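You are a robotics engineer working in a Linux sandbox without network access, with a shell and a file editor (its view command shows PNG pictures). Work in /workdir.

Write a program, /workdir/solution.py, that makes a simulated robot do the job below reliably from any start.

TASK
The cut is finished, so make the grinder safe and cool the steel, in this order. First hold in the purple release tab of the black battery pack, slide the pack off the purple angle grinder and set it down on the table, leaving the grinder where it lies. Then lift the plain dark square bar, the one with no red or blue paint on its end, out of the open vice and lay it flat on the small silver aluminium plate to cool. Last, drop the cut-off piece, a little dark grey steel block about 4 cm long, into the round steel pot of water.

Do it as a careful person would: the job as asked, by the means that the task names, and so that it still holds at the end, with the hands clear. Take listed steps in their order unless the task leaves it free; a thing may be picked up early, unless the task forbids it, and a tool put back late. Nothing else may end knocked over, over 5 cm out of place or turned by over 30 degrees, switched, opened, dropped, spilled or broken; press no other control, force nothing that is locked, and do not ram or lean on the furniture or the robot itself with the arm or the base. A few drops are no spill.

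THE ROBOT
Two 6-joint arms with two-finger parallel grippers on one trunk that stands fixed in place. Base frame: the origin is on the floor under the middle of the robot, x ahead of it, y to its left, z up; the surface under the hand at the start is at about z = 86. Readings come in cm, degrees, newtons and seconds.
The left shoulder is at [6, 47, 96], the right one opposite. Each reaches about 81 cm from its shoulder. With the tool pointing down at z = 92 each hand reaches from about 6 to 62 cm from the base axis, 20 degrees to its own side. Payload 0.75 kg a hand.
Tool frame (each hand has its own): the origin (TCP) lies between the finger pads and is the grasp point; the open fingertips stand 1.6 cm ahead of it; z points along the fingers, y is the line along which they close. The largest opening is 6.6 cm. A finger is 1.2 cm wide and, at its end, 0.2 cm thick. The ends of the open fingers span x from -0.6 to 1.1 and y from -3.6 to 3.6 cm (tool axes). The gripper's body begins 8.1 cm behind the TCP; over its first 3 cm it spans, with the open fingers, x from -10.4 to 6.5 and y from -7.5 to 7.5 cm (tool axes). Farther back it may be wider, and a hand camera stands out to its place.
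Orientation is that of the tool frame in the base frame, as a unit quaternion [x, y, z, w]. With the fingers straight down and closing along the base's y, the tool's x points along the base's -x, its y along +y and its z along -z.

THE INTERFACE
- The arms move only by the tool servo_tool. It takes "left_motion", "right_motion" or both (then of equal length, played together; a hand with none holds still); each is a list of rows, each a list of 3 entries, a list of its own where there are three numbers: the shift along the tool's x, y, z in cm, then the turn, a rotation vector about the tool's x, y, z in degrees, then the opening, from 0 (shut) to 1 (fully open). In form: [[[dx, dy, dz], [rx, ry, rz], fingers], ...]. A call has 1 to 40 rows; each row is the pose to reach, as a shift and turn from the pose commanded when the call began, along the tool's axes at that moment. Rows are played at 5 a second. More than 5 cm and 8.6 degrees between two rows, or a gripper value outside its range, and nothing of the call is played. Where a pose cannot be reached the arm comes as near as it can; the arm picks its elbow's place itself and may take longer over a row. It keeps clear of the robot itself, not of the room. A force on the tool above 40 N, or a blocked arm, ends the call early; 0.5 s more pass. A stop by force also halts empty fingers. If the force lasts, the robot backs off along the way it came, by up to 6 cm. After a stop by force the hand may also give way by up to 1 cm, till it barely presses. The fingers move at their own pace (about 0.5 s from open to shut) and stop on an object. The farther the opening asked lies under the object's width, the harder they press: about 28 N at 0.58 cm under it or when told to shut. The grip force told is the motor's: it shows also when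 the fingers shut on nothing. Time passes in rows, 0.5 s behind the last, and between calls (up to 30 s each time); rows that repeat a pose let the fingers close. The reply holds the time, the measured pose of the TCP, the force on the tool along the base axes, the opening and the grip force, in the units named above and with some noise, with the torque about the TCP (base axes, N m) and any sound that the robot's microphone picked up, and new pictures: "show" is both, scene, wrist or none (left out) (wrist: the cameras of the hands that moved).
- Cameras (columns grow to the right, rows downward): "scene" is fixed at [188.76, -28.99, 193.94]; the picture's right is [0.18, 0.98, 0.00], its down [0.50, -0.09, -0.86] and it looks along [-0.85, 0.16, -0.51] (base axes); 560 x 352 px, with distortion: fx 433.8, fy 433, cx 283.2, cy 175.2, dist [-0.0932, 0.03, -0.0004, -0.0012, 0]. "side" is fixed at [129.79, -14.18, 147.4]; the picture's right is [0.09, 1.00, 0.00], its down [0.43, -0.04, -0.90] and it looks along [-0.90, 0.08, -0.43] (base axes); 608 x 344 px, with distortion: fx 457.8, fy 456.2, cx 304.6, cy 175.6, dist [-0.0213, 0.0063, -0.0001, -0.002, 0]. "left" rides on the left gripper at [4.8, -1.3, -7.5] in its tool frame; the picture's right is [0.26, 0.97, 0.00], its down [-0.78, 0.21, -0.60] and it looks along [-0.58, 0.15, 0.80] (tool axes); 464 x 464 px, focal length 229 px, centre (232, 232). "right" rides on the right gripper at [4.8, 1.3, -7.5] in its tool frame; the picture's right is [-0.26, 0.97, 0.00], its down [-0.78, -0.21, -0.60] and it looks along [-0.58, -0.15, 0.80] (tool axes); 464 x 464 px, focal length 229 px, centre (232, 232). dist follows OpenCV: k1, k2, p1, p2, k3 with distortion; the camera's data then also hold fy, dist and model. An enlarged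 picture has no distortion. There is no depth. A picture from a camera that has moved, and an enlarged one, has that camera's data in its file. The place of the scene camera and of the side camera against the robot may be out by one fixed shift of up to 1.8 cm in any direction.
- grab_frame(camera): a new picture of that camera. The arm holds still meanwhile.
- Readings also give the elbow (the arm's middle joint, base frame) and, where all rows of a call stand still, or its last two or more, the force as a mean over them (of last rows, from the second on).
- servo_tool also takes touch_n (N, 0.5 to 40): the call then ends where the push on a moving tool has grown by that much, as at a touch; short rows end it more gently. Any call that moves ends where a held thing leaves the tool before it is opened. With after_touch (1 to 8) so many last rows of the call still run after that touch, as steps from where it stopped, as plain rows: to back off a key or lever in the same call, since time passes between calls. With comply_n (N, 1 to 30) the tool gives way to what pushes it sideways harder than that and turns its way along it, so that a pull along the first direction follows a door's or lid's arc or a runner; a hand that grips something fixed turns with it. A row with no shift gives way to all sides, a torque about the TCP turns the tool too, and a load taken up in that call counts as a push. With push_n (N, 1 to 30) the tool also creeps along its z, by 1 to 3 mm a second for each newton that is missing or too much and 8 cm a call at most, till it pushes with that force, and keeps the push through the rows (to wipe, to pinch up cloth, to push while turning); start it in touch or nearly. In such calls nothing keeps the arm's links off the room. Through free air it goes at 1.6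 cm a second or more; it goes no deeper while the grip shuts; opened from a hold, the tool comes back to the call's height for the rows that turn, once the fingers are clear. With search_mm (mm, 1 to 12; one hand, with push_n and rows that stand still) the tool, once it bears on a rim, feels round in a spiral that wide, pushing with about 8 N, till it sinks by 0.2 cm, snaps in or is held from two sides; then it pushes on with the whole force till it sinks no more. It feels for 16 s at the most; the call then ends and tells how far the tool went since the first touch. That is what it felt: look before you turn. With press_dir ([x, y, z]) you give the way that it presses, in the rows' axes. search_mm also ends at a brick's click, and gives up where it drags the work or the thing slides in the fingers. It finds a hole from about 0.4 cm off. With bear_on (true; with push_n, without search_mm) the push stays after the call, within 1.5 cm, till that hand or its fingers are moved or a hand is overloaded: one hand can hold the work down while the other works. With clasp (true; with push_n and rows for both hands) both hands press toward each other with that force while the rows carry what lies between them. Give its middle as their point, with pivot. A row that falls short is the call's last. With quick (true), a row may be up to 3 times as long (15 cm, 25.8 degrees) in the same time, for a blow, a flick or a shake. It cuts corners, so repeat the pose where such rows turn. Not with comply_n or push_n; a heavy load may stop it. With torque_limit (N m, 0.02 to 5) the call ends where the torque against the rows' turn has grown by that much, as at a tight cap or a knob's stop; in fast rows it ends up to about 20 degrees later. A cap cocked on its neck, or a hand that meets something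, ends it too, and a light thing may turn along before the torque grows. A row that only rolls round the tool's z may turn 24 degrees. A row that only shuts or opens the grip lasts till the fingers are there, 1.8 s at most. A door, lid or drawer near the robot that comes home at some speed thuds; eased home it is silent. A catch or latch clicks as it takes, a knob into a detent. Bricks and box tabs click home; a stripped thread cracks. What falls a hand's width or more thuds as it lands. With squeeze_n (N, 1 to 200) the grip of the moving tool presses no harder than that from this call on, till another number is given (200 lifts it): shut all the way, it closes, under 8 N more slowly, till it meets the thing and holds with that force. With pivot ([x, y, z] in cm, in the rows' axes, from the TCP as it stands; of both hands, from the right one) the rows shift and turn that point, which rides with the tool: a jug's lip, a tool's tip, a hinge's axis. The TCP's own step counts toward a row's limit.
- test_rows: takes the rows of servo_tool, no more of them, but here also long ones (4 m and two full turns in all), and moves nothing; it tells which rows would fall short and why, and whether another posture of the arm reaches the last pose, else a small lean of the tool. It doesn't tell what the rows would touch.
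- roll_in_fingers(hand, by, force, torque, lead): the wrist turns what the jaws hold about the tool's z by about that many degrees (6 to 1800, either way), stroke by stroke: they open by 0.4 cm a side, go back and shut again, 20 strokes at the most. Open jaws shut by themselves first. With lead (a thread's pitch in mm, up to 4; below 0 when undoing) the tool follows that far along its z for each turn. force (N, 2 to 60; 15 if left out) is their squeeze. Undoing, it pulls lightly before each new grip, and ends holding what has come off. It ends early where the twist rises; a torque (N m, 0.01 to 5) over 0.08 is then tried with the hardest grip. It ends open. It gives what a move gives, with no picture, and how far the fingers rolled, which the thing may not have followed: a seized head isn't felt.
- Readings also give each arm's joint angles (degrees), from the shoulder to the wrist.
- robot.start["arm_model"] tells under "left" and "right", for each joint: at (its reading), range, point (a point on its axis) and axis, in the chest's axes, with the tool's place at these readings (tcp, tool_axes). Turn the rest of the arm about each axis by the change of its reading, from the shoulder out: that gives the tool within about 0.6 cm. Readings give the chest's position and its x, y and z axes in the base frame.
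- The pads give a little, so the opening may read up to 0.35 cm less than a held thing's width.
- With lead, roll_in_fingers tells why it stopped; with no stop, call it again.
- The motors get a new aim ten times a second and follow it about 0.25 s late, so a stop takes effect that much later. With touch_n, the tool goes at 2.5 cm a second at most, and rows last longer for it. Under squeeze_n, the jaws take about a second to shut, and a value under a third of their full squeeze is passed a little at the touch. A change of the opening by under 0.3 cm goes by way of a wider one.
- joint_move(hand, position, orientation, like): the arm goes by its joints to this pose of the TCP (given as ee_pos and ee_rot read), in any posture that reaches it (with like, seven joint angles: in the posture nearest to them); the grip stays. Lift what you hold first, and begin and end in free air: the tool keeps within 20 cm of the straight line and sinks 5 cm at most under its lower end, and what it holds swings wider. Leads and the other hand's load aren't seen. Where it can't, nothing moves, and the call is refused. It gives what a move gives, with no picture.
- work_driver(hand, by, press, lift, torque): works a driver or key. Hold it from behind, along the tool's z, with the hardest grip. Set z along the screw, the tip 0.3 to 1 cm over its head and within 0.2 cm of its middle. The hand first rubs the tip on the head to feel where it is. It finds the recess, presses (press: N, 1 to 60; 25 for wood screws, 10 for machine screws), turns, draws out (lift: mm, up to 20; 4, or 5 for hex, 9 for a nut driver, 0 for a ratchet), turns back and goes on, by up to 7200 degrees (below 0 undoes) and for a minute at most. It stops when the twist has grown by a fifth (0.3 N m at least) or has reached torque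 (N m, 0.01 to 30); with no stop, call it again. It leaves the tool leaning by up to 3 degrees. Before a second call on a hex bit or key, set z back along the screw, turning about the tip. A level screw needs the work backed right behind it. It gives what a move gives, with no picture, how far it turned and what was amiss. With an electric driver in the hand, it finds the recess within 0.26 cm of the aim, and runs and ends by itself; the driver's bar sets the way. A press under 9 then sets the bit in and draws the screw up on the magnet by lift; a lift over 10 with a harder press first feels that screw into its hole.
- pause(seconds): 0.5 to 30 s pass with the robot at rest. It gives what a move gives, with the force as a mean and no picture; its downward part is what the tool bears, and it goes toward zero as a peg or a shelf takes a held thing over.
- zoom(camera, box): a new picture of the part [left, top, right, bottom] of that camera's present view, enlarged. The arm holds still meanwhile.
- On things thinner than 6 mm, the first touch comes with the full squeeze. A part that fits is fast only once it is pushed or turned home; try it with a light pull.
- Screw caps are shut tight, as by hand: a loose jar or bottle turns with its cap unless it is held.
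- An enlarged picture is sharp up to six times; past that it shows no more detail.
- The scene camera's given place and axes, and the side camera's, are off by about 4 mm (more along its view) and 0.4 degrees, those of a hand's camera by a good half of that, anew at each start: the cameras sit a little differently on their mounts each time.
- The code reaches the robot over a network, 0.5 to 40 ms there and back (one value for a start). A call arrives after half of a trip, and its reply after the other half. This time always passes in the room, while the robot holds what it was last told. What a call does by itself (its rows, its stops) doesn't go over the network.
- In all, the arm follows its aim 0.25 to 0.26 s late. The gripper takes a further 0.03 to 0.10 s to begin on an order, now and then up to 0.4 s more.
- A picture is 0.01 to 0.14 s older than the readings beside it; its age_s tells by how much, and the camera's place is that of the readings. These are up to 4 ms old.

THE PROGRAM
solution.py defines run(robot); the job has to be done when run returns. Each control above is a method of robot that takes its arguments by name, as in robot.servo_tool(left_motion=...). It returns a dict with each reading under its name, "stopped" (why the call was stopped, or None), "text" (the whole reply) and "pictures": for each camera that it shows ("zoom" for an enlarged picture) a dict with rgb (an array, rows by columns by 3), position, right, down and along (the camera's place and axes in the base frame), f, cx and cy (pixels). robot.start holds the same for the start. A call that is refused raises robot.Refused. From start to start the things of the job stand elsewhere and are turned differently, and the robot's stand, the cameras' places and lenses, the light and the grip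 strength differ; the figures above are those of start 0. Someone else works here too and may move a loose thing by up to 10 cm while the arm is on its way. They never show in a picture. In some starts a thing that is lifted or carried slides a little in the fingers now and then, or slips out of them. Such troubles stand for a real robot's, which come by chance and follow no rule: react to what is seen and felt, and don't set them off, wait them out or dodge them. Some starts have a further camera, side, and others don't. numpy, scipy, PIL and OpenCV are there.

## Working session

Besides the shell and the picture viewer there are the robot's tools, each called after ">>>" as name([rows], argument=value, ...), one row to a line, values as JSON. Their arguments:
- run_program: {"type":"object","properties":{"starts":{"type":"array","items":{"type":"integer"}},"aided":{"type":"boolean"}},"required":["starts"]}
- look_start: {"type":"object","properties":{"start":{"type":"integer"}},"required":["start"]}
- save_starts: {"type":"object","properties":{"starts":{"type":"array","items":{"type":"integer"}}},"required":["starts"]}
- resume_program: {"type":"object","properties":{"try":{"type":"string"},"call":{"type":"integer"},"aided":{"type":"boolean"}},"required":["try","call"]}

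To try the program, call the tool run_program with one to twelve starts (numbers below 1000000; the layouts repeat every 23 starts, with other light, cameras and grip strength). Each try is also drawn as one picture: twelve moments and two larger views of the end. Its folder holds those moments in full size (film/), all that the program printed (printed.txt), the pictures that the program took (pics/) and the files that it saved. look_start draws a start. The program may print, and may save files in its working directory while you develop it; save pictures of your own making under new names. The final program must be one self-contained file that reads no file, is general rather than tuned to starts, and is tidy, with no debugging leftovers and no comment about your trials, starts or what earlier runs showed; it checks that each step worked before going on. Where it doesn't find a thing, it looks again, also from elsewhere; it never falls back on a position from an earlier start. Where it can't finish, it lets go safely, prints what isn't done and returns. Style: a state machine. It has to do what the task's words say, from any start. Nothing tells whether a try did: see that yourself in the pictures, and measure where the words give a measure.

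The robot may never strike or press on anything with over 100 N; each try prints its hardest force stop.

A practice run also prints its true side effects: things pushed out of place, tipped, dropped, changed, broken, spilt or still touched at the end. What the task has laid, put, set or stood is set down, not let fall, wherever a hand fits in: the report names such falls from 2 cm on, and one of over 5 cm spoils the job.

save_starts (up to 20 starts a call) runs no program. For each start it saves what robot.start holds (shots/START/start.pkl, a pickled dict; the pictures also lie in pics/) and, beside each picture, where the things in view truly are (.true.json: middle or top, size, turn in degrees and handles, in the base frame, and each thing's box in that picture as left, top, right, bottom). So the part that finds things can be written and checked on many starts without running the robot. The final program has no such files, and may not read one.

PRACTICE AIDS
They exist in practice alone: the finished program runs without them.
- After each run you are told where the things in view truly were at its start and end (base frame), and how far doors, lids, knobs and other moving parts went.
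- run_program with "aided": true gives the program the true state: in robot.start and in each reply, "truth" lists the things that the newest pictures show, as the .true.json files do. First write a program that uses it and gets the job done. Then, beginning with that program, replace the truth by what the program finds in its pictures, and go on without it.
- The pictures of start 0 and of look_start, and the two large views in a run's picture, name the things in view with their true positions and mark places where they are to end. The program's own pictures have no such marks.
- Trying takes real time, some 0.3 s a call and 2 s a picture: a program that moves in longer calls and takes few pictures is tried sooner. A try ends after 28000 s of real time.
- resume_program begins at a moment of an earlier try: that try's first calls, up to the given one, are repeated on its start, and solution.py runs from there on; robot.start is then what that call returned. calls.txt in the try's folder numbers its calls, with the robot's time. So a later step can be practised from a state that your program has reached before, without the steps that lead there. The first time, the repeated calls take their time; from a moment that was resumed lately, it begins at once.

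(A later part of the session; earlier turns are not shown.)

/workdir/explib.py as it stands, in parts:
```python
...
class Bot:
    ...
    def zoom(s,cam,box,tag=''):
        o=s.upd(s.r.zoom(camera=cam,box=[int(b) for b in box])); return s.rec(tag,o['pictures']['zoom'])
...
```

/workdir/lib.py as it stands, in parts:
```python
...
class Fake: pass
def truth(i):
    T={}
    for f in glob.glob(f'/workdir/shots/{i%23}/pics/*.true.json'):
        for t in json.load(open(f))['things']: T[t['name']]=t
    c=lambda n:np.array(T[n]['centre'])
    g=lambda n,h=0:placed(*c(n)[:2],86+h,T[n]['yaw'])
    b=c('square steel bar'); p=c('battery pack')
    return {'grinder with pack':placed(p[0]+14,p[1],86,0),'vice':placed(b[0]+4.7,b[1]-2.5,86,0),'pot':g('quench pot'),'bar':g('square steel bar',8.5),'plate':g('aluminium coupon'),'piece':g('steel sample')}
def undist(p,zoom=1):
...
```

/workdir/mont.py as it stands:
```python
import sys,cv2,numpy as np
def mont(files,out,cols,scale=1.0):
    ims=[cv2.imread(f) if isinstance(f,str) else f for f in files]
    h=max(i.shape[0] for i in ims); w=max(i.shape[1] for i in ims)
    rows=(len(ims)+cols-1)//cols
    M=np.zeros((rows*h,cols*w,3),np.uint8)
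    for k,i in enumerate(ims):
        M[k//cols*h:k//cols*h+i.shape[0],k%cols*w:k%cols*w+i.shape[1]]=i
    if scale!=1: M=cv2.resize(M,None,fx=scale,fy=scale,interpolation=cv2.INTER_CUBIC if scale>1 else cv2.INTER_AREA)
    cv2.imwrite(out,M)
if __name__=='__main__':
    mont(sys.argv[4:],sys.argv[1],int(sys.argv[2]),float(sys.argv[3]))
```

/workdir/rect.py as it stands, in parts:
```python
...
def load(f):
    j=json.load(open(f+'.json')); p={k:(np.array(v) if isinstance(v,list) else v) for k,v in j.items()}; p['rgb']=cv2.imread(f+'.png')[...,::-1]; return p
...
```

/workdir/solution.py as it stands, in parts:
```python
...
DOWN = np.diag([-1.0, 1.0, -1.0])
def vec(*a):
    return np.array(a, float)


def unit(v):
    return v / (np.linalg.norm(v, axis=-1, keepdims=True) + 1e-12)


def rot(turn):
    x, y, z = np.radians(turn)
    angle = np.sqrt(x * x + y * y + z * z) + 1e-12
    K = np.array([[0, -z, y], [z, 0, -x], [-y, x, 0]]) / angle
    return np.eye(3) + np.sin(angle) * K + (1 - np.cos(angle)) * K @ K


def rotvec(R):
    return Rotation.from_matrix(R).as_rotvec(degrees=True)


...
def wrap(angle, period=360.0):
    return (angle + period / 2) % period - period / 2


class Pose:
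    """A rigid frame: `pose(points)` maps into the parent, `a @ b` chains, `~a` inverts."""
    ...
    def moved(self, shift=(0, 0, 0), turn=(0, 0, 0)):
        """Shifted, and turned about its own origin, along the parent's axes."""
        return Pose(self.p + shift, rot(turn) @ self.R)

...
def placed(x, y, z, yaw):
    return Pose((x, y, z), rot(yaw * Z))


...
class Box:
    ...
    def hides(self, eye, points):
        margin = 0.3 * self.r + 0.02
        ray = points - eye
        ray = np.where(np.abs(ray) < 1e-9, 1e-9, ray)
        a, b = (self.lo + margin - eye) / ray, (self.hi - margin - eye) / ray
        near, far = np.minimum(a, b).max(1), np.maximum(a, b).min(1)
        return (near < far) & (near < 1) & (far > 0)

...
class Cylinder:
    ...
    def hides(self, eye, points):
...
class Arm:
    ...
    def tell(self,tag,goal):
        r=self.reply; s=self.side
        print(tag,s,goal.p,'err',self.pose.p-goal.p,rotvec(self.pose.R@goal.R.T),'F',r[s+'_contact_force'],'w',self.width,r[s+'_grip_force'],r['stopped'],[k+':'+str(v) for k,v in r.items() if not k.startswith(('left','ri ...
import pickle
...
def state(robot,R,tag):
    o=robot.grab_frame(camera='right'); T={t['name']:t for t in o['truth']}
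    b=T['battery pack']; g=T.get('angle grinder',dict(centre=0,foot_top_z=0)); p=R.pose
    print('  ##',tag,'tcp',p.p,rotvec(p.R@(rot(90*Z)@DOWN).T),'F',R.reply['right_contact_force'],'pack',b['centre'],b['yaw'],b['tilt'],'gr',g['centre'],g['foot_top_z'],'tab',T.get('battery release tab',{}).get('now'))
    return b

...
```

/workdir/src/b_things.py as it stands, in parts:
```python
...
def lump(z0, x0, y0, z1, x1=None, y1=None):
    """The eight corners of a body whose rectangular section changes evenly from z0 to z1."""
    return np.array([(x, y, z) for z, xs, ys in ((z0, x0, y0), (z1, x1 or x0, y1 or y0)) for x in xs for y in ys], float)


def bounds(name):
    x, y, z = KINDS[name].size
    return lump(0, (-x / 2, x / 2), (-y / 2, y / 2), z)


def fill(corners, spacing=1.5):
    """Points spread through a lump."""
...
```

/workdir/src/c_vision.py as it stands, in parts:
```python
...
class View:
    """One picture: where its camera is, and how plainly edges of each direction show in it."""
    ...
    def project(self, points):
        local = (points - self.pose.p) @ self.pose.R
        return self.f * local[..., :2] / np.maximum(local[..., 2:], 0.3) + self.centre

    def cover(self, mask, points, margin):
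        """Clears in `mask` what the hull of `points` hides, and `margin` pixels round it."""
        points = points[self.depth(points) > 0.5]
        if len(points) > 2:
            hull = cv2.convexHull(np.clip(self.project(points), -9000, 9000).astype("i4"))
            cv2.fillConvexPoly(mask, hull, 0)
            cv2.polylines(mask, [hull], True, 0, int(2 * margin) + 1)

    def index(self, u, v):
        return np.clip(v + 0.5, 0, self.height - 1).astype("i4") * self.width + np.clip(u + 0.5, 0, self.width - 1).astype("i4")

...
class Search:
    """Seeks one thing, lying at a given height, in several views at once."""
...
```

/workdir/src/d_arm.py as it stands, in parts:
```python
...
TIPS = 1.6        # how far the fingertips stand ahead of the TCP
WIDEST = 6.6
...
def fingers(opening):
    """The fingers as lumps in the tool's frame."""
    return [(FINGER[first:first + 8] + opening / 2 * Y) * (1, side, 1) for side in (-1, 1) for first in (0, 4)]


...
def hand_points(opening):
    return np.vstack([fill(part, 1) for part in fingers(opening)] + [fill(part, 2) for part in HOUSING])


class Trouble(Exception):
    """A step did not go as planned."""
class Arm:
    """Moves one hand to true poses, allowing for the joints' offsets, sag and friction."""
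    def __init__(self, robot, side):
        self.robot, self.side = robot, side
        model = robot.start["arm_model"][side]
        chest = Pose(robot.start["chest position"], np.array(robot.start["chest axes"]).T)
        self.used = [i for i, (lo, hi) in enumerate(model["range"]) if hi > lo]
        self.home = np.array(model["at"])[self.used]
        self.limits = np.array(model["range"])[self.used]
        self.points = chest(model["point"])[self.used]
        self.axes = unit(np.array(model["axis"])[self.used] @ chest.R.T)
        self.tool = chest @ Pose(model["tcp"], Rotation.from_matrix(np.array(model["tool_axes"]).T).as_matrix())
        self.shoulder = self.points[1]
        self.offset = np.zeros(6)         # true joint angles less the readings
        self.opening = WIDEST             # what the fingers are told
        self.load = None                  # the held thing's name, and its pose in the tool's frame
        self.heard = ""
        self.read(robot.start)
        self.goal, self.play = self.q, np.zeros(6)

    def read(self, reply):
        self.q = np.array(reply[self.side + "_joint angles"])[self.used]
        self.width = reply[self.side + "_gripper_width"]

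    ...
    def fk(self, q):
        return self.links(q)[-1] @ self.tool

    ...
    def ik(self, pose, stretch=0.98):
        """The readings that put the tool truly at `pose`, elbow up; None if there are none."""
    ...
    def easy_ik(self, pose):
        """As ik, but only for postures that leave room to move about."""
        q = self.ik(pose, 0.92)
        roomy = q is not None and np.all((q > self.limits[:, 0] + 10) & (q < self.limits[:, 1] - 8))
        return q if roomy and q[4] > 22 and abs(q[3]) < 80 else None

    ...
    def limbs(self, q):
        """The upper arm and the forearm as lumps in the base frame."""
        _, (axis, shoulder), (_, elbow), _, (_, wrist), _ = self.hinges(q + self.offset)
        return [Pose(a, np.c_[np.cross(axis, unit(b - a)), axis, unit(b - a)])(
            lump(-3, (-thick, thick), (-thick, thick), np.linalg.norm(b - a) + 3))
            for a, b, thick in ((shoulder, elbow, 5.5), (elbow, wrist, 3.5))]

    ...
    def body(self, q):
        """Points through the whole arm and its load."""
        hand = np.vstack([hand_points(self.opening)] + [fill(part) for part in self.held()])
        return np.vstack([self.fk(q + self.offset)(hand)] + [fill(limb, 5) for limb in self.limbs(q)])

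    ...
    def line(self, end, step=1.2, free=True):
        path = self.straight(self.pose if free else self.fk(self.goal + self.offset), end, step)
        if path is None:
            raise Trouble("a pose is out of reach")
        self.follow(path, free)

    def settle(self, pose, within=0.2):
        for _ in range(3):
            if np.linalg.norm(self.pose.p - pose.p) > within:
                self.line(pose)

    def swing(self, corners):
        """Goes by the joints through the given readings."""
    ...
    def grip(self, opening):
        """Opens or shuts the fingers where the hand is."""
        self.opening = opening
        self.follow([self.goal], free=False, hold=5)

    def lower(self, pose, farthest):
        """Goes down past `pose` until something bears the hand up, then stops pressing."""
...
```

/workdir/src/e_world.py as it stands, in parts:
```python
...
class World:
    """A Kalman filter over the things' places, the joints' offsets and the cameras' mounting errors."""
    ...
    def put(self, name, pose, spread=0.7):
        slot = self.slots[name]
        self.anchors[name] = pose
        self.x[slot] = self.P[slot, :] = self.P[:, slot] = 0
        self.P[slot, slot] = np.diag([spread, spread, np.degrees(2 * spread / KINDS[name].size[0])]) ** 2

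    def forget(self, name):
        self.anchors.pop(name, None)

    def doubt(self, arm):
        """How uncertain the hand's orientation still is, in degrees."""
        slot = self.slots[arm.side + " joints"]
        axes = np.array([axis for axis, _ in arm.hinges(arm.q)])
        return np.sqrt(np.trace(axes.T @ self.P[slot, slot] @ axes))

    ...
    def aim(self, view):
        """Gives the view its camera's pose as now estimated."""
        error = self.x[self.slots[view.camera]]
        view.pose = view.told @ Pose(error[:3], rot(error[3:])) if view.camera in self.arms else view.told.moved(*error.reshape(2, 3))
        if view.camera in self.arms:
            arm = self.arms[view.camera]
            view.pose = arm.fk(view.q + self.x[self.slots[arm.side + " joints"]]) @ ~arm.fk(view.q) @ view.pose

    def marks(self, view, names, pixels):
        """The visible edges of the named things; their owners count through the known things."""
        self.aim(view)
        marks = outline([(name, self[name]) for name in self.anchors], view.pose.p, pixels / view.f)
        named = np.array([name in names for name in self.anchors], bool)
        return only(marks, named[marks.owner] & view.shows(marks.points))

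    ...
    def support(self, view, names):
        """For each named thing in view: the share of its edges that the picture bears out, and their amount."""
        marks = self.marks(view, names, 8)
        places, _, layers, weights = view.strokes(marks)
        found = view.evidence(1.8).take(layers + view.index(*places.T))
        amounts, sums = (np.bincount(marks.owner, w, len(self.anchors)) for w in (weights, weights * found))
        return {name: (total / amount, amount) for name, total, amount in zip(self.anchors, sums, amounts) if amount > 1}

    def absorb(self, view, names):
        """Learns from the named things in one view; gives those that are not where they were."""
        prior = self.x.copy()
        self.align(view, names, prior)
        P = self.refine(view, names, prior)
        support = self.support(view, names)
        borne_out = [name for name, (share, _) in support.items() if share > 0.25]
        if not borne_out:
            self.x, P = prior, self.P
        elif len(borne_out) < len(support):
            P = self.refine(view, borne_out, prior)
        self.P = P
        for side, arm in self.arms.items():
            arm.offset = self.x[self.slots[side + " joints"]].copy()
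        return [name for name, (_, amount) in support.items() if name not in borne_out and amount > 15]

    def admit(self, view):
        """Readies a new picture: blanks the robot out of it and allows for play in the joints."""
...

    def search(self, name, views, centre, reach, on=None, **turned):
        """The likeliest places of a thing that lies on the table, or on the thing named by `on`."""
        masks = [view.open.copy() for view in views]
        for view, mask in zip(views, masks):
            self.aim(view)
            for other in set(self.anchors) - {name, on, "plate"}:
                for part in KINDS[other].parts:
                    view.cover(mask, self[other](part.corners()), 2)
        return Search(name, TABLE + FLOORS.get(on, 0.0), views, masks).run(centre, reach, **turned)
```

View /workdir/v/a.png

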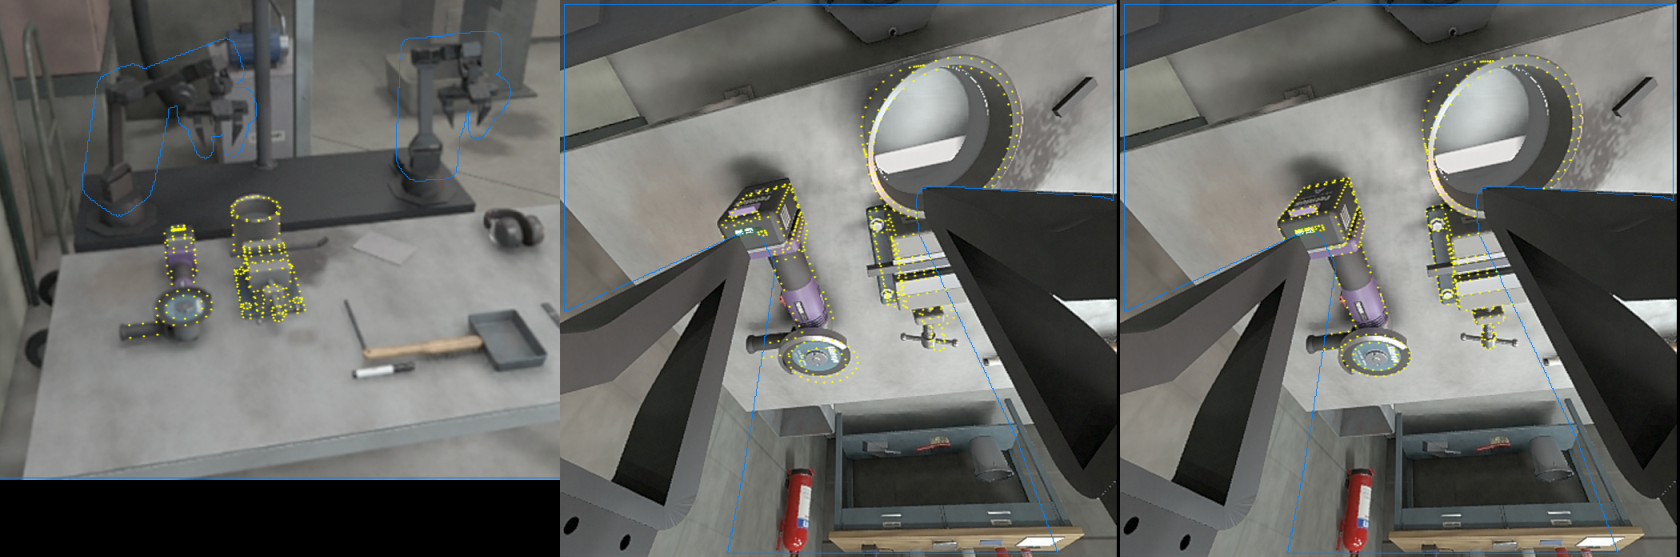

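```bash
cd /workdir && python - <<'E'
def sub(f,a,b,c=1):
    s=open(f).read(); assert a in s,(f,a); open(f,'w').write(s.replace(a,b,c))
sub('src/e_world.py','''    def absorb(self, view, names):''','''    def share(self, views, name, pose=None):
        """The share of a thing's edges that the views bear out, where it is thought to be or else at `pose`."""
        kept = dict(self.anchors)
        if pose is not None:
            x, y, yaw = self.x[self.slots[name]]
            self.anchors[name] = pose.moved((-x, -y, 0), -yaw * Z)
        shares, amounts = np.reshape([self.support(view, [name]).get(name, (0, 0)) for view in views], (-1, 2)).T
        self.anchors = kept
        return shares @ amounts / (amounts.sum() + 2)

    def absorb(self, view, names):''')
sub('src/e_world.py','''        """Learns from the named things in one view; gives those that are not where they were."""''','''        """Learns from those of the named things that one view shows where they were."""''')
sub('src/e_world.py','''        return [name for name, (_, amount) in support.items() if name not in borne_out and amount > 15]
''','')
s=open('src/e_world.py').read()
a=s.index('    def search(self, name')
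s=s[:a]+'''    def uncovered(self, view, *names):
        """The part of a view that neither the robot nor a known thing takes up, but for those named."""
        mask = view.open.copy()
        self.aim(view)
        for other in set(self.anchors) - {"plate", *names}:
            for part in KINDS[other].parts:
                view.cover(mask, self[other](part.corners()), 2)
        return mask

    def search(self, name, views, centre, reach, on=None, **turned):
        """The likeliest places of a thing that lies on the table, or on the thing named by `on`."""
        masks = [self.uncovered(view, name, on) for view in views]
        return Search(name, TABLE + FLOORS.get(on, 0.0), views, masks).run(centre, reach, **turned)

    def clutter(self, views, patches):
        """For each patch of points on the table: how much edge shows there, from 0 where it is bare to 1."""
        total, count = np.zeros(len(patches)), np.zeros(len(patches))
        for view in views:
            mask, edges = self.uncovered(view), cv2.dilate(view.ridges.max(0), np.ones((5, 5))) > 0.7
            for k, points in enumerate(patches):
                pixels = view.index(*view.project(points).T)
                pixels = pixels[(mask.take(pixels) > 0) & (view.depth(points) > 1)]
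                total[k], count[k] = total[k] + edges.take(pixels).sum(), count[k] + len(pixels)
        return (total + 1) / (count + 1)
'''
open('src/e_world.py','w').write(s)
E
cat > src/f_plan.py <<'E'
# ---------------------------------------------------------------- planning

HOVER = 7.0       # how far short of its goal the hand stops for a last look

# `hold` is the tool's pose in the frame of the thing; `span` is the thing's width between the fingers.
Grip = namedtuple("Grip", "arm hold span opening")


def pointing(heading, tilt):
    """The fingers down, then tilted toward the hand camera's side and turned about the vertical."""
    return rot(heading * Z) @ rot(tilt * Y) @ DOWN


def backed_off(pose, by=HOVER):
    return pose @ Pose(-by * Z)


class Planner:
    """Chooses poses and ways that keep an arm clear of the table and of the known things."""

    def __init__(self, world):
        self.world = world

    def room(self, points, *skip):
        """How near the points come to any known thing but those named, up to 10."""
        gaps = [10.0]
        for name in set(self.world.anchors) - set(skip):
            local = (~self.world[name])(points)
            local = local[np.linalg.norm(local, axis=1) < KINDS[name].size.max() + 10]
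            gaps += [part.distance(local).min() for part in KINDS[name].parts if len(local)]
        return min(gaps)

    def hand_room(self, poses, opening, *skip):
        """The least room round the hand at these poses; the table counts for all but the fingers."""
        points = hand_points(opening)
        lowest = min(pose(points[points[:, 2] < -7])[:, 2].min() for pose in poses)
        return min(lowest - TABLE - 1.5, self.room(np.vstack([pose(points) for pose in poses]), *skip))

    @staticmethod
    def cheapest(options, penalty):
        """Of (cost, option) pairs, the option whose cost and penalty add up to least; a penalty of None bars it."""
        best, least = None, np.inf
        for cost, option in sorted(options, key=lambda pair: pair[0]):
            if cost >= least:
                break
            extra = penalty(option)
            if extra is not None and cost + extra < least:
                best, least = option, cost + extra
        return best

    @staticmethod
    def squeeze(room, least, ample):
        """The penalty for a tight place."""
        return None if room < least else 4 * max(ample - room, 0) / ample

    def route(self, arm, goal):
        """Joint readings on the way to `goal`, with the arm raised as far as it takes to pass over everything."""
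        def headroom(q):
            points = arm.body(q)
            return min(self.room(points), points[:, 2].min() - TABLE - 8)

        ends = [(arm.fk(q).p, headroom(q) - 0.3) for q in (arm.q, goal)]
        raised = vec(0, -1, 0, 0, 0, 0)
        for lift in (0, 6, 12, 20, 30, 42):
            corners = [arm.q, arm.q + lift * raised, goal + lift * raised, goal]
            steps = [q for a, b in zip(corners, corners[1:]) for q in np.linspace(a, b, int(np.abs(b - a).max() / 4) + 2)[1:]]
            if all(headroom(q) > min(4, *(room + 0.3 * np.linalg.norm(arm.fk(q).p - p) for p, room in ends)) for q in steps):
                return corners[1:] if lift else [goal]
        raise Trouble("there is no clear way for the arm")

    def vantage(self, arm, target, used, steepness=0.0):
        """A pose from which the hand's camera sees `target`, looking another way than the poses `used`."""
        options = []
        for heading, tilt, distance in product(range(0, 360, 30), (-40, -20, 0, 20), (29, 34)):
            R = pointing(heading, tilt)
            sight = R @ unit(vec(-0.3, 0, 1))
            pose = Pose(target - distance * sight - R @ vec(4.8, 0, -7.5), R)
            q = arm.easy_ik(pose)
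            if q is not None and sight[2] < -max(steepness, 0.7):
                likeness = sum(max(1 - np.linalg.norm(rotvec(R @ other.R.T)) / 70, 0) for other in used)
                options.append((np.abs(q - arm.q).max() / 100 + distance / 20 + abs(tilt) / 60 + 3 * likeness, pose))

        def penalty(pose):
            eye, points = pose((4.8, 0, -7.5)), target + vec(*product((-3, 3), (-3, 3), (0.5,)))
            tall = [self.world[name] for name in self.world.anchors], self.world.anchors
            hidden = np.any([part.hides((~at)(eye), (~at)(points)) for at, name in zip(*tall) for part in KINDS[name].parts
                             if np.linalg.norm((at.p - target)[:2]) > 5] + [np.zeros(4, bool)], 0)
            return None if self.hand_room([pose], WIDEST) < 6 else 3 * hidden.mean()

        return self.cheapest(options, penalty)

    def stick_grip(self, name, arms, slant, goes_on):
        """The best way to take the bar or the piece, among those for which `goes_on` finds a way to put it down."""
        length, width, _ = KINDS[name].size
        at, options = self.world[name], []
        offsets = np.arange(-int(length / 3), int(length / 3) + 0.1, 0.5) if length > WIDEST else [0.0]
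        spans = [(0, width), (180, width)] + ([(90, length), (270, length)] if length < WIDEST else [])
        for arm, offset, (turn, span), tilt in product(arms, offsets, spans, range(-50, 41, 10)):
            lowest = TIPS * np.cos(np.radians(tilt)) + 0.6 * abs(np.sin(np.radians(tilt)))
            hold = Pose((offset, 0, lowest + (0.25 if at.p[2] < TABLE + 1 else -0.3)), pointing(turn, tilt))
            cost = 0.5 * abs(offset) + abs(abs(tilt) - slant) / 20 + (span > width) + 0.5 * arms.index(arm)
            options += [(cost + 0.7 * tight, Grip(arm, hold, span, span + 2.2 - tight)) for tight in (0, 1)]

        def penalty(grip):
            poses = [backed_off(at @ grip.hold, by) for by in (0, 2, 4.5, HOVER)]
            if any(grip.arm.easy_ik(pose) is None for pose in poses[::3]):
                return None
            skip = [name] + ["plate"] * int(at.p[2] > TABLE + 0.2)
            extra = self.squeeze(self.hand_room(poses, grip.opening, *skip), 0.3, 1.3)
            return extra if extra is not None and goes_on(grip) else None

        return self.cheapest(options, penalty)

    def lay_pose(self, grip, views=()):
        """The tool's pose that lays the bar across the middle of the plate, lengthwise if it can be."""
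        plate, outlines = self.world["plate"], fill(bounds("bar"), 1)
        turns = np.arange(0, 360, 15)
        bars = [plate @ placed(0, 0, FLOORS["plate"], turn) for turn in turns]
        patch = fill(lump(0, (-12, 12), (-1.5, 1.5), 0), 1)
        patches = [bar(patch)[KINDS["plate"].parts[0].distance((~plate @ bar)(patch)) > 1] for bar in bars]
        costs = np.abs(wrap(turns, 180)) / 30 + 6 * self.world.clutter(views, patches)

        def penalty(bar):
            poses = [(bar @ grip.hold).moved(up * Z) for up in (0, HOVER)]
            if any(grip.arm.easy_ik(pose) is None for pose in poses):
                return None
            room = min(self.room(bar(outlines), "bar", "plate"), self.hand_room(poses, grip.opening, "bar", "plate") + 2)
            extra = self.squeeze(room, 1.5, 3.5)
            return None if extra is None else extra + np.abs(grip.arm.easy_ik(poses[0]) - grip.arm.q).max() / 200

        bar = self.cheapest(zip(costs, bars), penalty)
        return bar and bar @ grip.hold

    def drop_pose(self, grip):
        """The tool's pose that holds the piece just inside the mouth of the pot."""
        mouth = self.world["pot"](vec(0, 0, KINDS["pot"].size[2] - 1.5))
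        options = []
        for heading, tilt in product(range(0, 360, 30), (-35, -25, -12, 0, 12, 25)):
            pose = Pose(mouth, pointing(heading, tilt))
            q = grip.arm.easy_ik(pose)
            if q is not None and grip.arm.easy_ik(pose.moved(HOVER * Z)) is not None:
                options.append((abs(tilt) / 20 + np.abs(q - grip.arm.q).max() / 100, pose))
        return self.cheapest(options, lambda pose: self.squeeze(self.hand_room([pose], grip.opening, "piece"), 1.2, 2.5))

    def pack_spot(self, grip, views):
        """A bare place on the table beside the grinder, as the pack's pose there."""
        seat = self.world["grinder"] @ Pose(PACK_SEAT.p * X)
        shifts = [vec(x, side * y, 0) for x in (-3, 0, 3, 6) for y in (11, 13, 15) for side in (-1, 1)]
        patches = [seat(fill(lump(0, (x - 5, x + 5), (y - 6, y + 6), 0), 0.7)) for x, y, _ in shifts]
        costs = np.linalg.norm(shifts, axis=1) / 10 + 15 * self.world.clutter(views, patches)

        def penalty(spot):
            poses = [(spot @ grip.hold).moved(up * Z) for up in (0, 10)]
            if any(grip.arm.easy_ik(pose) is None for pose in poses):
                return None
            room = min(self.room(spot(fill(bounds("pack"))), "pack"), self.hand_room(poses, WIDEST, "pack"))
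            return self.squeeze(room, 1.5, 3.5)

        return self.cheapest(zip(costs, [seat @ Pose(shift) for shift in shifts]), penalty)


E
cat > src/g_look.py <<'E'
# ---------------------------------------------------------------- looking for things

class Lookout:
    """Takes pictures, moves the hands to where they see well, and keeps the world up to date."""

    FIRM, FOUND = 0.55, 0.4       # shares of a thing's edges: no need to search; enough to believe a search
    STRAY = 13.0                  # how far round its last place a thing is sought first

    def __init__(self, robot, world, plan):
        self.robot, self.world, self.plan = robot, world, plan
        self.arms = list(world.arms.values())
        self.fixed = [camera for camera in ("scene", "side") if camera in robot.start["pictures"]]
        self.middle = np.mean([arm.shoulder for arm in self.arms], 0) * (1, 1, 0) + vec(43, 0, TABLE)
        self.active = None
        self.views = []

    # ---- moving about

    def park(self, arm):
        pose = Pose(arm.shoulder + vec(24, 0, 22), DOWN)
        if np.linalg.norm(arm.pose.p - pose.p) > 5:
            arm.swing(self.plan.route(arm, arm.ik(pose)))

    def go(self, arm, pose):
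        """Takes one hand to a pose in free air, with the other out of its way."""
        for other in self.arms:
            if other is not arm:
                self.park(other)
        self.active, goal = arm, arm.ik(pose)
        if goal is None:
            raise Trouble("a pose is out of reach")
        arm.swing(self.plan.route(arm, goal))

    def nearest(self, point):
        """The arms, the handier for that point first."""
        return sorted(self.arms, key=lambda arm: np.linalg.norm(arm.shoulder - point) - 15 * (arm is self.active))

    def visit(self, target, arms, used, steepness=0.0):
        """Looks at a point from a new side, with the first of the arms that can; False if none can."""
        for arm in arms:
            pose = self.plan.vantage(arm, target, used, steepness)
            if pose:
                used.append(pose)
                self.go(arm, pose)
                self.look(arm, target)
                return True
        return False

    # ---- pictures

    def enlarged(self, camera, point, half):
        """A fixed camera's view of `half` centimetres to either side of a point."""
        picture = self.robot.start["pictures"][camera]
        x, y, depth = np.array([picture["right"], picture["down"], picture["along"]]) @ (point - picture["position"])
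        size = vec(*picture["rgb"].shape[1::-1])
        reach = size * min(half * picture["f"] / depth / size[0], 0.5)
        centre = np.clip(picture["f"] * vec(x, y) / depth + (picture["cx"], picture["cy"]), reach, size - reach)
        reply = self.robot.zoom(camera=camera, box=[int(edge) for edge in (*(centre - reach), *(centre + reach))])
        return View(camera, reply["pictures"]["zoom"])

    def take_in(self, views):
        self.views = views
        for view in views:
            self.world.admit(view)
            self.world.absorb(view, list(self.world.anchors))

    def look(self, arm, point=None):
        """Takes in the hand camera's picture, and the fixed cameras' views round a point if one is given."""
        views = [self.enlarged(camera, point, 25) for camera in self.fixed] if point is not None else []
        self.take_in(views + [View(arm.side, self.robot.grab_frame(camera=arm.side)["pictures"][arm.side])])

    def overview(self):
        self.take_in([self.enlarged(camera, self.middle + y * Y, 36) for camera in self.fixed for y in (-25, 25)])

    # ---- finding

    def adopt(self, name, leads, views):
        """Believes the best lead of a search, if the views bear it out."""
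        rate, pose = leads[0]
        if rate > self.FOUND:
            self.world.put(name, pose, 1.5)
            for view in views:
                self.world.absorb(view, [name])
        return rate > self.FOUND

    def leads(self, name, views, near=None, on=None):
        if on == "vice":
            seat = self.world["vice"] @ JAW_SEAT
            return self.world.search(name, views, seat.p, 5, on, yaw=seat.yaw, swing=4)
        if on is not None:
            return self.world.search(name, views, self.world[on].p, KINDS[on].size[0] / 2 - 1, on)
        if near is not None:
            return self.world.search(name, views, near, self.STRAY)
        return self.world.search(name, views, self.middle, vec(26, 54))

    def sees(self, name, on=None, near=None):
        """Whether the latest views show a thing where it was, or else near there."""
        world = self.world
        if name in world and world.share(self.views, name) > self.FIRM:
            return True
        return self.adopt(name, self.leads(name, self.views, world[name].p if near is None else near, on), self.views)

    def survey(self, names):
        """Places the things roughly, from the fixed cameras; one camera leads until the others agree with it."""
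        self.overview()
        led = [view for view in self.views if view.camera == self.fixed[0]]
        for name in names[:3]:
            self.adopt(name, self.leads(name, led), led)
        for view in self.views[len(led):]:
            self.world.absorb(view, list(self.world.anchors))
        for name in names:
            if name not in self.world and (name != "bar" or "vice" in self.world):
                self.adopt(name, self.leads(name, self.views, on="vice" if name == "bar" else None), self.views)

    def guesses(self, name):
        """Where to look for a thing: its last place, then what the fixed cameras suggest, then all over the table."""
        if name in self.world:
            yield from [self.world[name].p] * 2
        self.world.forget(name)
        self.overview()
        yield from (pose.p for _, pose in self.leads(name, self.views)[:3])
        yield from (self.middle + (x, y, 0) for y in (0, 20, -20, 40, -40) for x in (-10, 10))

    def find(self, name, arms=None):
        """Brings a hand's camera to see a thing from near by."""
        used = []
        for guess in self.guesses(name):
            if self.visit(guess, arms or self.nearest(guess), used) and self.sees(name, near=guess):
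                return
        raise Trouble(f"the {name} is nowhere to be seen")

    def study(self, arm, point):
        """Looks at a point from several sides until the arm knows where its hand truly is."""
        used = [arm.pose] * (arm is self.active)
        for _ in range(3):
            if arm is not self.active or self.world.doubt(arm) > 0.55:
                self.visit(point, [arm], used)


E
cat > src/h_job.py <<'E'
# ---------------------------------------------------------------- the job

def on_pack(heading, x, z, lean):
    """The tool's pose in the pack's frame, given the point midway between its fingertips."""
    return backed_off(Pose((x, 0, z), rot(lean * Y) @ pointing(heading, 0)), TIPS)


class Job:
    """A state machine: each state is a method that does its step, checks it and gives the next state."""

    ATTEMPTS = 6

    def __init__(self, robot):
        self.world = World({side: Arm(robot, side) for side in ("left", "right")})
        self.plan = Planner(self.world)
        self.eyes = Lookout(robot, self.world, self.plan)
        self.grip = None
        self.open_steps = [("the pack is not off the grinder and on the table", self.find_pack),
                           ("the bar is not on the plate", self.find_bar),
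                           ("the piece is not in the pot", self.find_piece)]
        self.failures = Counter()

    def run(self):
        state = self.survey
        while state:
            try:
                state = state()
            except Trouble as trouble:
                print(f"{state.__name__}: {trouble}")
                state = self.finish if state == self.give_up else None if state == self.finish else self.after_trouble()
        for step, _ in self.open_steps:
            print("Not done:", step)

    def next_step(self):
        del self.open_steps[0]
        return self.open_steps[0][1] if self.open_steps else self.finish

    def after_trouble(self):
        self.failures[len(self.open_steps)] += 1
        return self.recover if self.failures[len(self.open_steps)] < self.ATTEMPTS else self.give_up

    def survey(self):
        self.eyes.survey(["grinder with pack", "vice", "pot", "bar", "plate", "piece"])
        return self.find_pack

    # ---- holding and letting go

    def shut_on(self, name, slack):
        arm = self.grip.arm
        arm.grip(0)
        if abs(arm.width - self.grip.span) > slack:
            raise Trouble(f"the fingers shut to {arm.width:.1f} cm, which is not the width of the {name}")

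    def take_up(self, name):
        self.grip.arm.load = name, ~self.grip.hold
        self.world.forget(name)

    def check_load(self):
        arm = self.grip.arm
        if arm.width < self.grip.span - 0.7:
            raise Trouble(f"the {arm.load[0]} has left the fingers")

    def let_go(self):
        """Opens the fingers, notes where their load is left, and draws the hand up."""
        arm = self.grip.arm
        arm.grip(self.grip.opening)
        if arm.load:
            name, pose = arm.load[0], arm.pose @ arm.load[1]
            floor = FLOORS["plate"] if name == "bar" else 0
            self.world.put(name, placed(*pose.p[:2], TABLE + floor, pose.yaw))
        arm.load = None
        arm.line(arm.pose.moved(HOVER * Z), 0.8)

    def close_in(self, name, on=None):
        """Goes to just short of the grip and looks again; False if the thing has moved from where it was."""
        arm, was = self.grip.arm, self.world[name]
        arm.opening = self.grip.opening
        self.eyes.go(arm, backed_off(was @ self.grip.hold))
        self.eyes.look(arm)
        if not self.eyes.sees(name, on):
            raise Trouble(f"the {name} is no longer there")
        now = self.world[name]
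        return np.linalg.norm(now.p - was.p) < 1 and abs(wrap(now.yaw - was.yaw)) < 6

    def take_stick(self, name):
        arm, pose = self.grip.arm, self.world[name] @ self.grip.hold
        arm.line(backed_off(pose, 3))
        arm.settle(backed_off(pose, 3))
        arm.line(pose, 0.5)
        arm.settle(pose, 0.25, 1)
        if np.linalg.norm(arm.pose.p - pose.p) > 0.7:
            raise Trouble(f"the fingers did not get round the {name}")
        self.shut_on(name, 0.45)
        self.take_up(name)
        arm.line(arm.pose.moved(5 * Z), 0.5)
        self.check_load()

    # ---- the pack

    def find_pack(self):
        self.eyes.find("grinder with pack")
        seat = self.world["grinder with pack"] @ PACK_SEAT
        grips = [Grip(arm, on_pack(heading, -0.2, 8.15, 12), 5.53, WIDEST)
                 for arm in self.eyes.nearest(seat.p) for heading in (90, -90)]
        self.grip = next((grip for grip in grips if all(grip.arm.easy_ik((seat @ grip.hold).moved(up * Z)) is not None
                                                        for up in (0, 10))), None)
        if not self.grip:
            raise Trouble("the pack is out of reach")
        self.eyes.study(self.grip.arm, seat.p)
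        return self.grip_pack

    def grip_pack(self):
        """Sets one fingertip on the grinder's foot and the other behind the tab, then pinches the tab in."""
        arm, name = self.grip.arm, "grinder with pack"
        heading = 90 * np.sign(self.grip.hold.R[0, 1]) * -1
        was = self.world[name]
        arm.opening = WIDEST
        for height, move in ((17, self.eyes.go), (12, Arm.line)):
            move(arm, self.world[name] @ PACK_SEAT @ on_pack(heading, -0.28, height, 0))
            self.eyes.look(arm)
            if not self.eyes.sees(name) or np.linalg.norm(self.world[name].p - was.p) > 1.5:
                return self.find_pack
        seat = self.world[name] @ PACK_SEAT
        arm.settle(seat @ on_pack(heading, -0.28, 11.3, 0), 0.12, 4)
        astride = seat @ on_pack(heading, -0.28, 9, 0)
        arm.line(astride, 0.5)
        if arm.pose.p[2] > astride.p[2] + 0.5:
            raise Trouble("a finger has met the top of the pack")
        arm.line((seat @ self.grip.hold).moved(-0.25 * Z), 0.3, free=False)
        self.shut_on("pack with its tab in", 0.25)
        return self.free_pack

    def free_pack(self):
        """Levers the pack over its detent, with the front fingertip holding the grinder down, and slides it up."""
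        arm, grinder = self.grip.arm, self.world["grinder with pack"]
        seat = grinder @ PACK_SEAT
        arm.heard = ""
        for lean in (3, 6, 9, 12):
            if "pop" not in arm.heard:
                fulcrum = Pose((2.7, 0, 7.57))
                arm.line(seat @ fulcrum.moved(-0.3 * Z, lean * Y) @ ~fulcrum @ self.grip.hold, 0.5, free=False)
        arm.line((seat @ self.grip.hold).moved(3 * Z), 0.3)
        self.world.forget("grinder with pack")
        self.world.put("grinder", grinder, 0.3)
        self.take_up("pack")
        self.check_load()
        self.eyes.look(arm, seat.p)
        head = Pose(15 * X)
        tipped = self.world["grinder"] @ head.moved(turn=6 * Y) @ ~head
        if self.world.share(self.eyes.views, "grinder", tipped) > self.world.share(self.eyes.views, "grinder"):
            raise Trouble("the grinder came up with the pack")
        arm.line((seat @ self.grip.hold).moved(9.5 * Z), 0.6)
        return self.set_pack

    def set_pack(self):
        arm, spot = self.grip.arm, self.plan.pack_spot(self.grip, self.eyes.views)
        if not spot:
            raise Trouble("there is no free place for the pack")
        pose = spot @ self.grip.hold
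        arm.line(Pose((*pose.p[:2], arm.pose.p[2]), pose.R))
        arm.line(pose.moved(3 * Z))
        self.check_load()
        arm.lower(pose, 2)
        self.let_go()
        return self.check_pack

    def check_pack(self):
        self.eyes.find("pack")
        if not self.eyes.sees("grinder"):
            raise Trouble("the grinder is not where it lay")
        return self.next_step()

    # ---- the bar

    def find_bar(self):
        self.eyes.find("plate")
        arm = self.eyes.active
        self.eyes.visit(self.world["vice"].p + FLOORS["vice"] * Z, [arm], [])
        self.eyes.study(arm, self.world["vice"].p + FLOORS["vice"] * Z)
        if not self.eyes.sees("bar", "vice", self.world["vice"].p):
            raise Trouble("the bar is not in the vice")
        return self.grip_bar

    def grip_bar(self):
        self.grip = self.plan.stick_grip("bar", self.eyes.nearest(self.world["plate"].p), 40, self.plan.lay_pose)
        if not self.grip:
            raise Trouble("there is no way to grip the bar")
        if not self.close_in("bar", "vice"):
            return self.grip_bar
        self.take_stick("bar")
        return self.lay_bar

    def lay_bar(self):
        arm, was = self.grip.arm, self.world["plate"]
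        pose = self.plan.lay_pose(self.grip, self.eyes.views)
        if not pose:
            raise Trouble("there is no way to lay the bar on the plate")
        self.eyes.go(arm, pose.moved(HOVER * Z))
        self.eyes.look(arm, was.p)
        if not self.eyes.sees("plate"):
            raise Trouble("the plate is no longer there")
        now = self.world["plate"]
        if np.linalg.norm(now.p - was.p) > 1.5:
            return self.lay_bar
        pose = pose.moved(now.p - was.p)
        arm.line(pose.moved(3 * Z))
        self.check_load()
        arm.lower(pose, 2)
        self.let_go()
        return self.check_bar

    def check_bar(self):
        self.eyes.visit(self.world["plate"].p, [self.grip.arm], [])
        if not self.eyes.sees("bar", "plate"):
            raise Trouble("the bar is not on the plate")
        return self.next_step()

    # ---- the piece

    def find_piece(self):
        self.eyes.find("piece")
        return self.grip_piece

    def grip_piece(self):
        self.grip = self.plan.stick_grip("piece", self.eyes.nearest(self.world["piece"].p), 0, self.plan.drop_pose)
        if not self.grip:
            raise Trouble("there is no way to grip the piece")
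        self.eyes.study(self.grip.arm, self.world["piece"].p)
        if not self.close_in("piece"):
            return self.grip_piece
        self.take_stick("piece")
        return self.drop_piece

    def drop_piece(self):
        arm, was = self.grip.arm, self.world["pot"]
        pose = self.plan.drop_pose(self.grip)
        if not pose:
            raise Trouble("the pot is out of reach")
        self.eyes.go(arm, pose.moved(HOVER * Z))
        self.eyes.look(arm, was.p)
        if not self.eyes.sees("pot"):
            raise Trouble("the pot is no longer there")
        now = self.world["pot"]
        if np.linalg.norm(now.p - was.p) > 1.5:
            return self.drop_piece
        arm.line(pose.moved(now.p - was.p))
        self.check_load()
        self.let_go()
        return self.check_piece

    def check_piece(self):
        self.world.forget("piece")
        self.eyes.visit(self.world["pot"].p, [self.grip.arm], [], 0.93)
        if not self.eyes.sees("piece", "pot", self.world["pot"].p):
            raise Trouble("the piece does not show in the pot")
        return self.next_step()

    # ---- when things go wrong, and the end

    def recover(self):
        return self.give_up

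    def give_up(self):
        if self.grip:
            self.let_go()
        return self.finish

    def finish(self):
        for arm in self.eyes.arms:
            self.eyes.park(arm)


def run(robot):
    Job(robot).run()
E
python - <<'E'
def sub(f,a,b,c=1):
    s=open(f).read(); assert a in s,(f,a); open(f,'w').write(s.replace(a,b,c))
sub('/workdir/src/d_arm.py','''    def settle(self, pose, within=0.2):
        for _ in range(3):''','''    def settle(self, pose, within=0.2, tries=3):
        for _ in range(tries):''')
E
cat > tail.py <<'E'


# ======================= development only
import pickle, time, traceback
np.set_printoptions(precision=2, suppress=True, linewidth=220)
_out = open('out.txt', 'w'); _T = {}; _LOG = []; _N = [0]; _t0 = time.time(); _print = print
def say(*a):
    _out.write(' '.join(f'{x:.2f}' if isinstance(x, float) else str(x) for x in a) + '\n'); _out.flush()
def print(*a):
    say('PRINT', *a); _print(*a)
def _pack(r):
    r = dict(r); r['pictures'] = {k: dict(p, rgb=cv2.imencode('.png', p['rgb'])[1]) for k, p in r.get('pictures', {}).items()}; return r
class _Spy:
    def __init__(s, robot):
        s.r = robot; s.Refused = robot.Refused; s.start = robot.start; _LOG.append(('start', {}, _pack(s.start))); s.note(s.start)
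    def note(s, r):
        for t in r.get('truth', []): _T[t['name']] = t
    def __getattr__(s, n):
        def f(**k):
            r = getattr(s.r, n)(**k); _LOG.append((n, k, _pack(r))); s.note(r); s.last = r
            if r.get('stopped') or r.get('heard'): say('   !', len(_LOG) - 1, r.get('stopped'), r.get('heard'))
            return r
        return f
def _true(n):
    m = {'bar': 'square steel bar', 'plate': 'aluminium coupon', 'piece': 'steel sample', 'pot': 'quench pot', 'pack': 'battery pack'}
    if n in m and m[n] in _T: t = _T[m[n]]; return placed(*t['centre'], t['yaw'])
    if n.startswith('grinder') and 'cut-off disc' in _T: c = _T['cut-off disc']['centre']; return placed(c[0] - 13.1, c[1], 86, _T.get('angle grinder', {}).get('yaw', 0))
    if n == 'vice' and 'vice jaw' in _T: c = _T['vice jaw']['centre']; return placed(c[0] - 1.7, c[1], 86, 0)
def _err(n, p):
    t = _true(n)
    return np.r_[p.p[:2], p.yaw] if t is None else np.r_[(p.p - t.p)[:2], wrap(p.yaw - t.yaw, KINDS[n].period or 1e-6)]
def _wrap(cls, name, after):
    f = getattr(cls, name)
    def g(s, *a, **k):
        r = f(s, *a, **k); after(s, r, *a, **k); return r
    g.__name__ = name; setattr(cls, name, g)
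def _draw(W, view):
    im = (255 * (view.rgb[..., ::-1] / 255.) ** .7).astype('u1').copy()
    cs, _ = cv2.findContours(view.open, cv2.RETR_LIST, cv2.CHAIN_APPROX_SIMPLE); cv2.drawContours(im, cs, -1, (255, 128, 0), 1)
    for u in view.project(W.marks(view, list(W.anchors), 9).points): cv2.circle(im, tuple(map(int, u * 16)), 10, (0, 255, 255), -1, cv2.LINE_AA, 4)
    cv2.putText(im, f'{_N[0]} {view.camera}', (5, 18), 0, .6, (0, 0, 255), 2); cv2.imwrite(f'o{_N[0]:03d}.jpg', im); _N[0] += 1
def _took(s, r, views):
    for v in views:
        say(f'   view {_N[0]} call {len(_LOG) - 1}', v.camera, ' '.join(f'{n[:5]} {a:.2f}/{b:.0f}' for n, (a, b) in s.world.support(v, list(s.world.anchors)).items()),
            *((s.world.arms[v.camera].offset, s.world.doubt(s.world.arms[v.camera])) if v.camera in s.world.arms else ())); _draw(s.world, v)
def _moved(s, r, end, *a, **k):
    rp = s.robot.last
    say('      line', len(_LOG) - 1, end.p, 'err', s.pose.p - end.p, rotvec(s.pose.R @ end.R.T), 'F', np.array(rp[s.side + '_contact_force']), 'w', s.width)
_wrap(Lookout, 'take_in', _took)
_wrap(Lookout, 'leads', lambda s, r, n, *a, **k: say('   leads', n, k.get('on', a[2] if len(a) > 2 else ''), *[f'{x:.2f}{_err(n, p)}' for x, p in r[:1] + [e for e in r if np.linalg.norm(e[1].p - r[0][1].p) > 2.5][:2]]))
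_wrap(Lookout, 'sees', lambda s, r, n, *a, **k: say('   sees', n, r, *((float(s.world.share(s.views, n)), _err(n, s.world[n])) if n in s.world else ())))
_wrap(Lookout, 'go', lambda s, r, arm, p: say('   go', arm.side, p.p, 'z', p.R[:, 2], 'q', arm.q.round(), 'err', arm.pose.p - p.p))
_wrap(Arm, 'line', _moved)
_wrap(Arm, 'grip', lambda s, r, o: say('      grip', o, s.width))
_wrap(Planner, 'route', lambda s, r, arm, g: len(r) > 1 and say('   raised', float(g[1] - r[1][1])))
_wrap(Planner, 'stick_grip', lambda s, r, *a: say('   grip', r and (r.arm.side, r.hold.p, r.hold.R[:, 2], r.hold.R[:, 0], r.opening)))
def _state(n):
    f = getattr(Job, n)
    def g(s):
        say(f'== {n} call {len(_LOG) - 1} t {time.time() - _t0:.0f}'); return f(s)
    g.__name__ = n; setattr(Job, n, g)
for _n in [n for n in vars(Job) if n.split('_')[0] in ('survey', 'find', 'grip', 'free', 'set', 'lay', 'drop', 'recover', 'give', 'finish', 'check') and n != 'check_load']: _state(_n)
def run(robot):
    try: Job(_Spy(robot)).run()
    except Exception: say(traceback.format_exc()); _print(traceback.format_exc()[-600:])
    say(f'END t {time.time() - _t0:.0f}'); pickle.dump(_LOG, open('log.pkl', 'wb'))
E
cat > build.sh <<'E'
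#!/bin/bash
cd /workdir; cat src/[a-z]_*.py > solution.py; [ "$1" = final ] || cat tail.py >> solution.py; python -m py_compile solution.py
E
chmod +x build.sh; ./build.sh; python - <<'E'
from lib import *
print(on_pack(90,-.2,8.15,12).R, on_pack(90,-.2,8.15,12).p)
E
```

```text
[[-0.   -0.98 -0.21]
 [-1.    0.    0.  ]
 [ 0.    0.21 -0.98]] [0.13 0.   9.72]
```

>>> run_program(starts=[0], aided=true)

```text
start 0: the program ran to its end; ended at 1 s after 4 calls; force stops 0; side effects: none; picture: runs/016_start0/film.png
truly, at the start (base frame, cm): angle grinder middle [52.4, -34.7, 90.8], turned 0.0 degrees; square steel bar middle [47.6, -7.5, 95.1], turned 90.0 degrees; aluminium coupon middle [39.6, 24.0, 86.2], turned 44.0 degrees; steel sample middle [34.1, 8.0, 86.6], turned -49.0 degrees; quench pot middle [33.0, -10.0, 92.5], turned 90.0 degrees; battery release tab middle [35.5, -30.5, 96.2], turned to -0.0 degrees (shut 0.0, open 14.0); battery pack middle [38.3, -30.5, 92.1], turned 0.0 degrees; ear defenders middle [40.0, 60.0, 90.1], turned 90.0 degrees; vice jaw middle [54.0, -10.0, 92.5], slid to 3.0 (shut 0.0, open 3.2); cut-off disc middle [65.4, -30.5, 94.3], turned to 0.0 degrees (shut 0.0, open 360.0); vice screw handle middle [65.0, -10.0, 91.6], turned to 2700.0 degrees (shut 0.0, open 2880.0)
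truly, at the end (base frame, cm): angle grinder middle [52.4, -34.7, 90.8], turned 0.0 degrees; square steel bar middle [47.6, -7.5, 95.1], turned 90.0 degrees; aluminium coupon middle [39.6, 24.0, 86.2], turned 44.0 degrees; steel sample middle [34.1, 8.0, 86.6], turned -49.0 degrees; quench pot middle [33.0, -10.0, 92.5], turned 90.0 degrees; battery release tab middle [35.5, -30.5, 96.2], turned to -0.0 degrees (shut 0.0, open 14.0); battery pack middle [38.3, -30.5, 92.1], turned 0.0 degrees; ear defenders middle [40.0, 60.0, 90.1], turned 90.0 degrees; vice jaw middle [54.0, -10.0, 92.5], slid to 3.0 (shut 0.0, open 3.2); cut-off disc middle [65.4, -30.5, 94.3], turned to 0.0 degrees (shut 0.0, open 360.0); vice screw handle middle [65.0, -10.0, 91.6], turned to 2700.0 degrees (shut 0.0, open 2880.0)
truly, parts that move: battery release tab turns from 0 (shut) to 14 (open) degrees: -0 at the start, -0 to -0 on the way, -0 at the end; vice jaw slides from 0 (shut) to 32 (open) mm: 30 at the start, 30 to 30 on the way, 30 at the end; cut-off disc turns from 0 (shut) to 360 (open) degrees: 0 at the start, 0 to 0 on the way, 0 at the end; vice screw handle turns from 0 (shut) to 2880 (open) degrees: 2700 at the start, 2700 to 2700 on the way, 2700 at the end
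find_pack: there is no clear way for the arm
finish: there is no clear way for the arm
Not done: the pack is not off the grinder and on the table
Not done: the bar is not on the plate
Not done: the piece is not in the pot
```

```bash
cd /workdir && cat runs/016_start0/out.txt; ls runs/016_start0; python mont.py v/a.png 2 1 runs/016_start0/o00*.jpg
python - <<'E'
from lib import *
rb=Fake(); rb.start=pickle.load(open(f'shots/0/start.pkl','rb'))
a=Arm(rb,'left'); P=a.body(a.q); print(P[P[:,2].argmin()]); print([l.min(0) for l in a.limbs(a.q)])
E
```

```text
== survey call 0 t 0
   view 0 call 4 scene 
   view 1 call 4 scene 
   view 2 call 4 side 
   view 3 call 4 side 
   leads grinder with pack  0.59[-1.43 -0.4   0.9 ] 0.43[ -20.7    -0.85 -178.2 ] 0.25[-9.53 26.38 87.7 ]
   leads vice  0.61[-0.36 -0.38  0.  ] 0.21[-19.92  -4.16  90.13] 0.18[-26.4   -3.08 -99.78]
   leads pot  0.75[ 0.2  -0.52  0.  ] 0.25[14.6   9.36  0.  ]
   leads bar vice 0.84[-0.04 -0.4   0.25]
   leads plate None 0.87[-0.08 -0.32  1.  ] 0.41[-17.52 -65.6   46.  ] 0.41[-17.52 -46.6   48.13]
   leads piece None 0.73[ 0.06 -0.56 -4.57] 0.62[ 27.96 -20.38 -33.85] 0.48[ 45.66  11.7  -50.29]
== find_pack call 4 t 36
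PRINT find_pack: there is no clear way for the arm
== recover call 4 t 36
== give_up call 4 t 36
== finish call 4 t 36
PRINT finish: there is no clear way for the arm
PRINT Not done: the pack is not off the grinder and on the table
PRINT Not done: the bar is not on the plate
PRINT Not done: the piece is not in the pot
END t 36
calls.txt
film
film.png
log.pkl
o000.jpg
o001.jpg
o002.jpg
o003.jpg
out.txt
pics
printed.txt
solution.py
[ 0.9  41.51 92.36]
[array([-3.6 , 41.49, 92.36]), array([ -1.82,  43.45, 122.02])]
```

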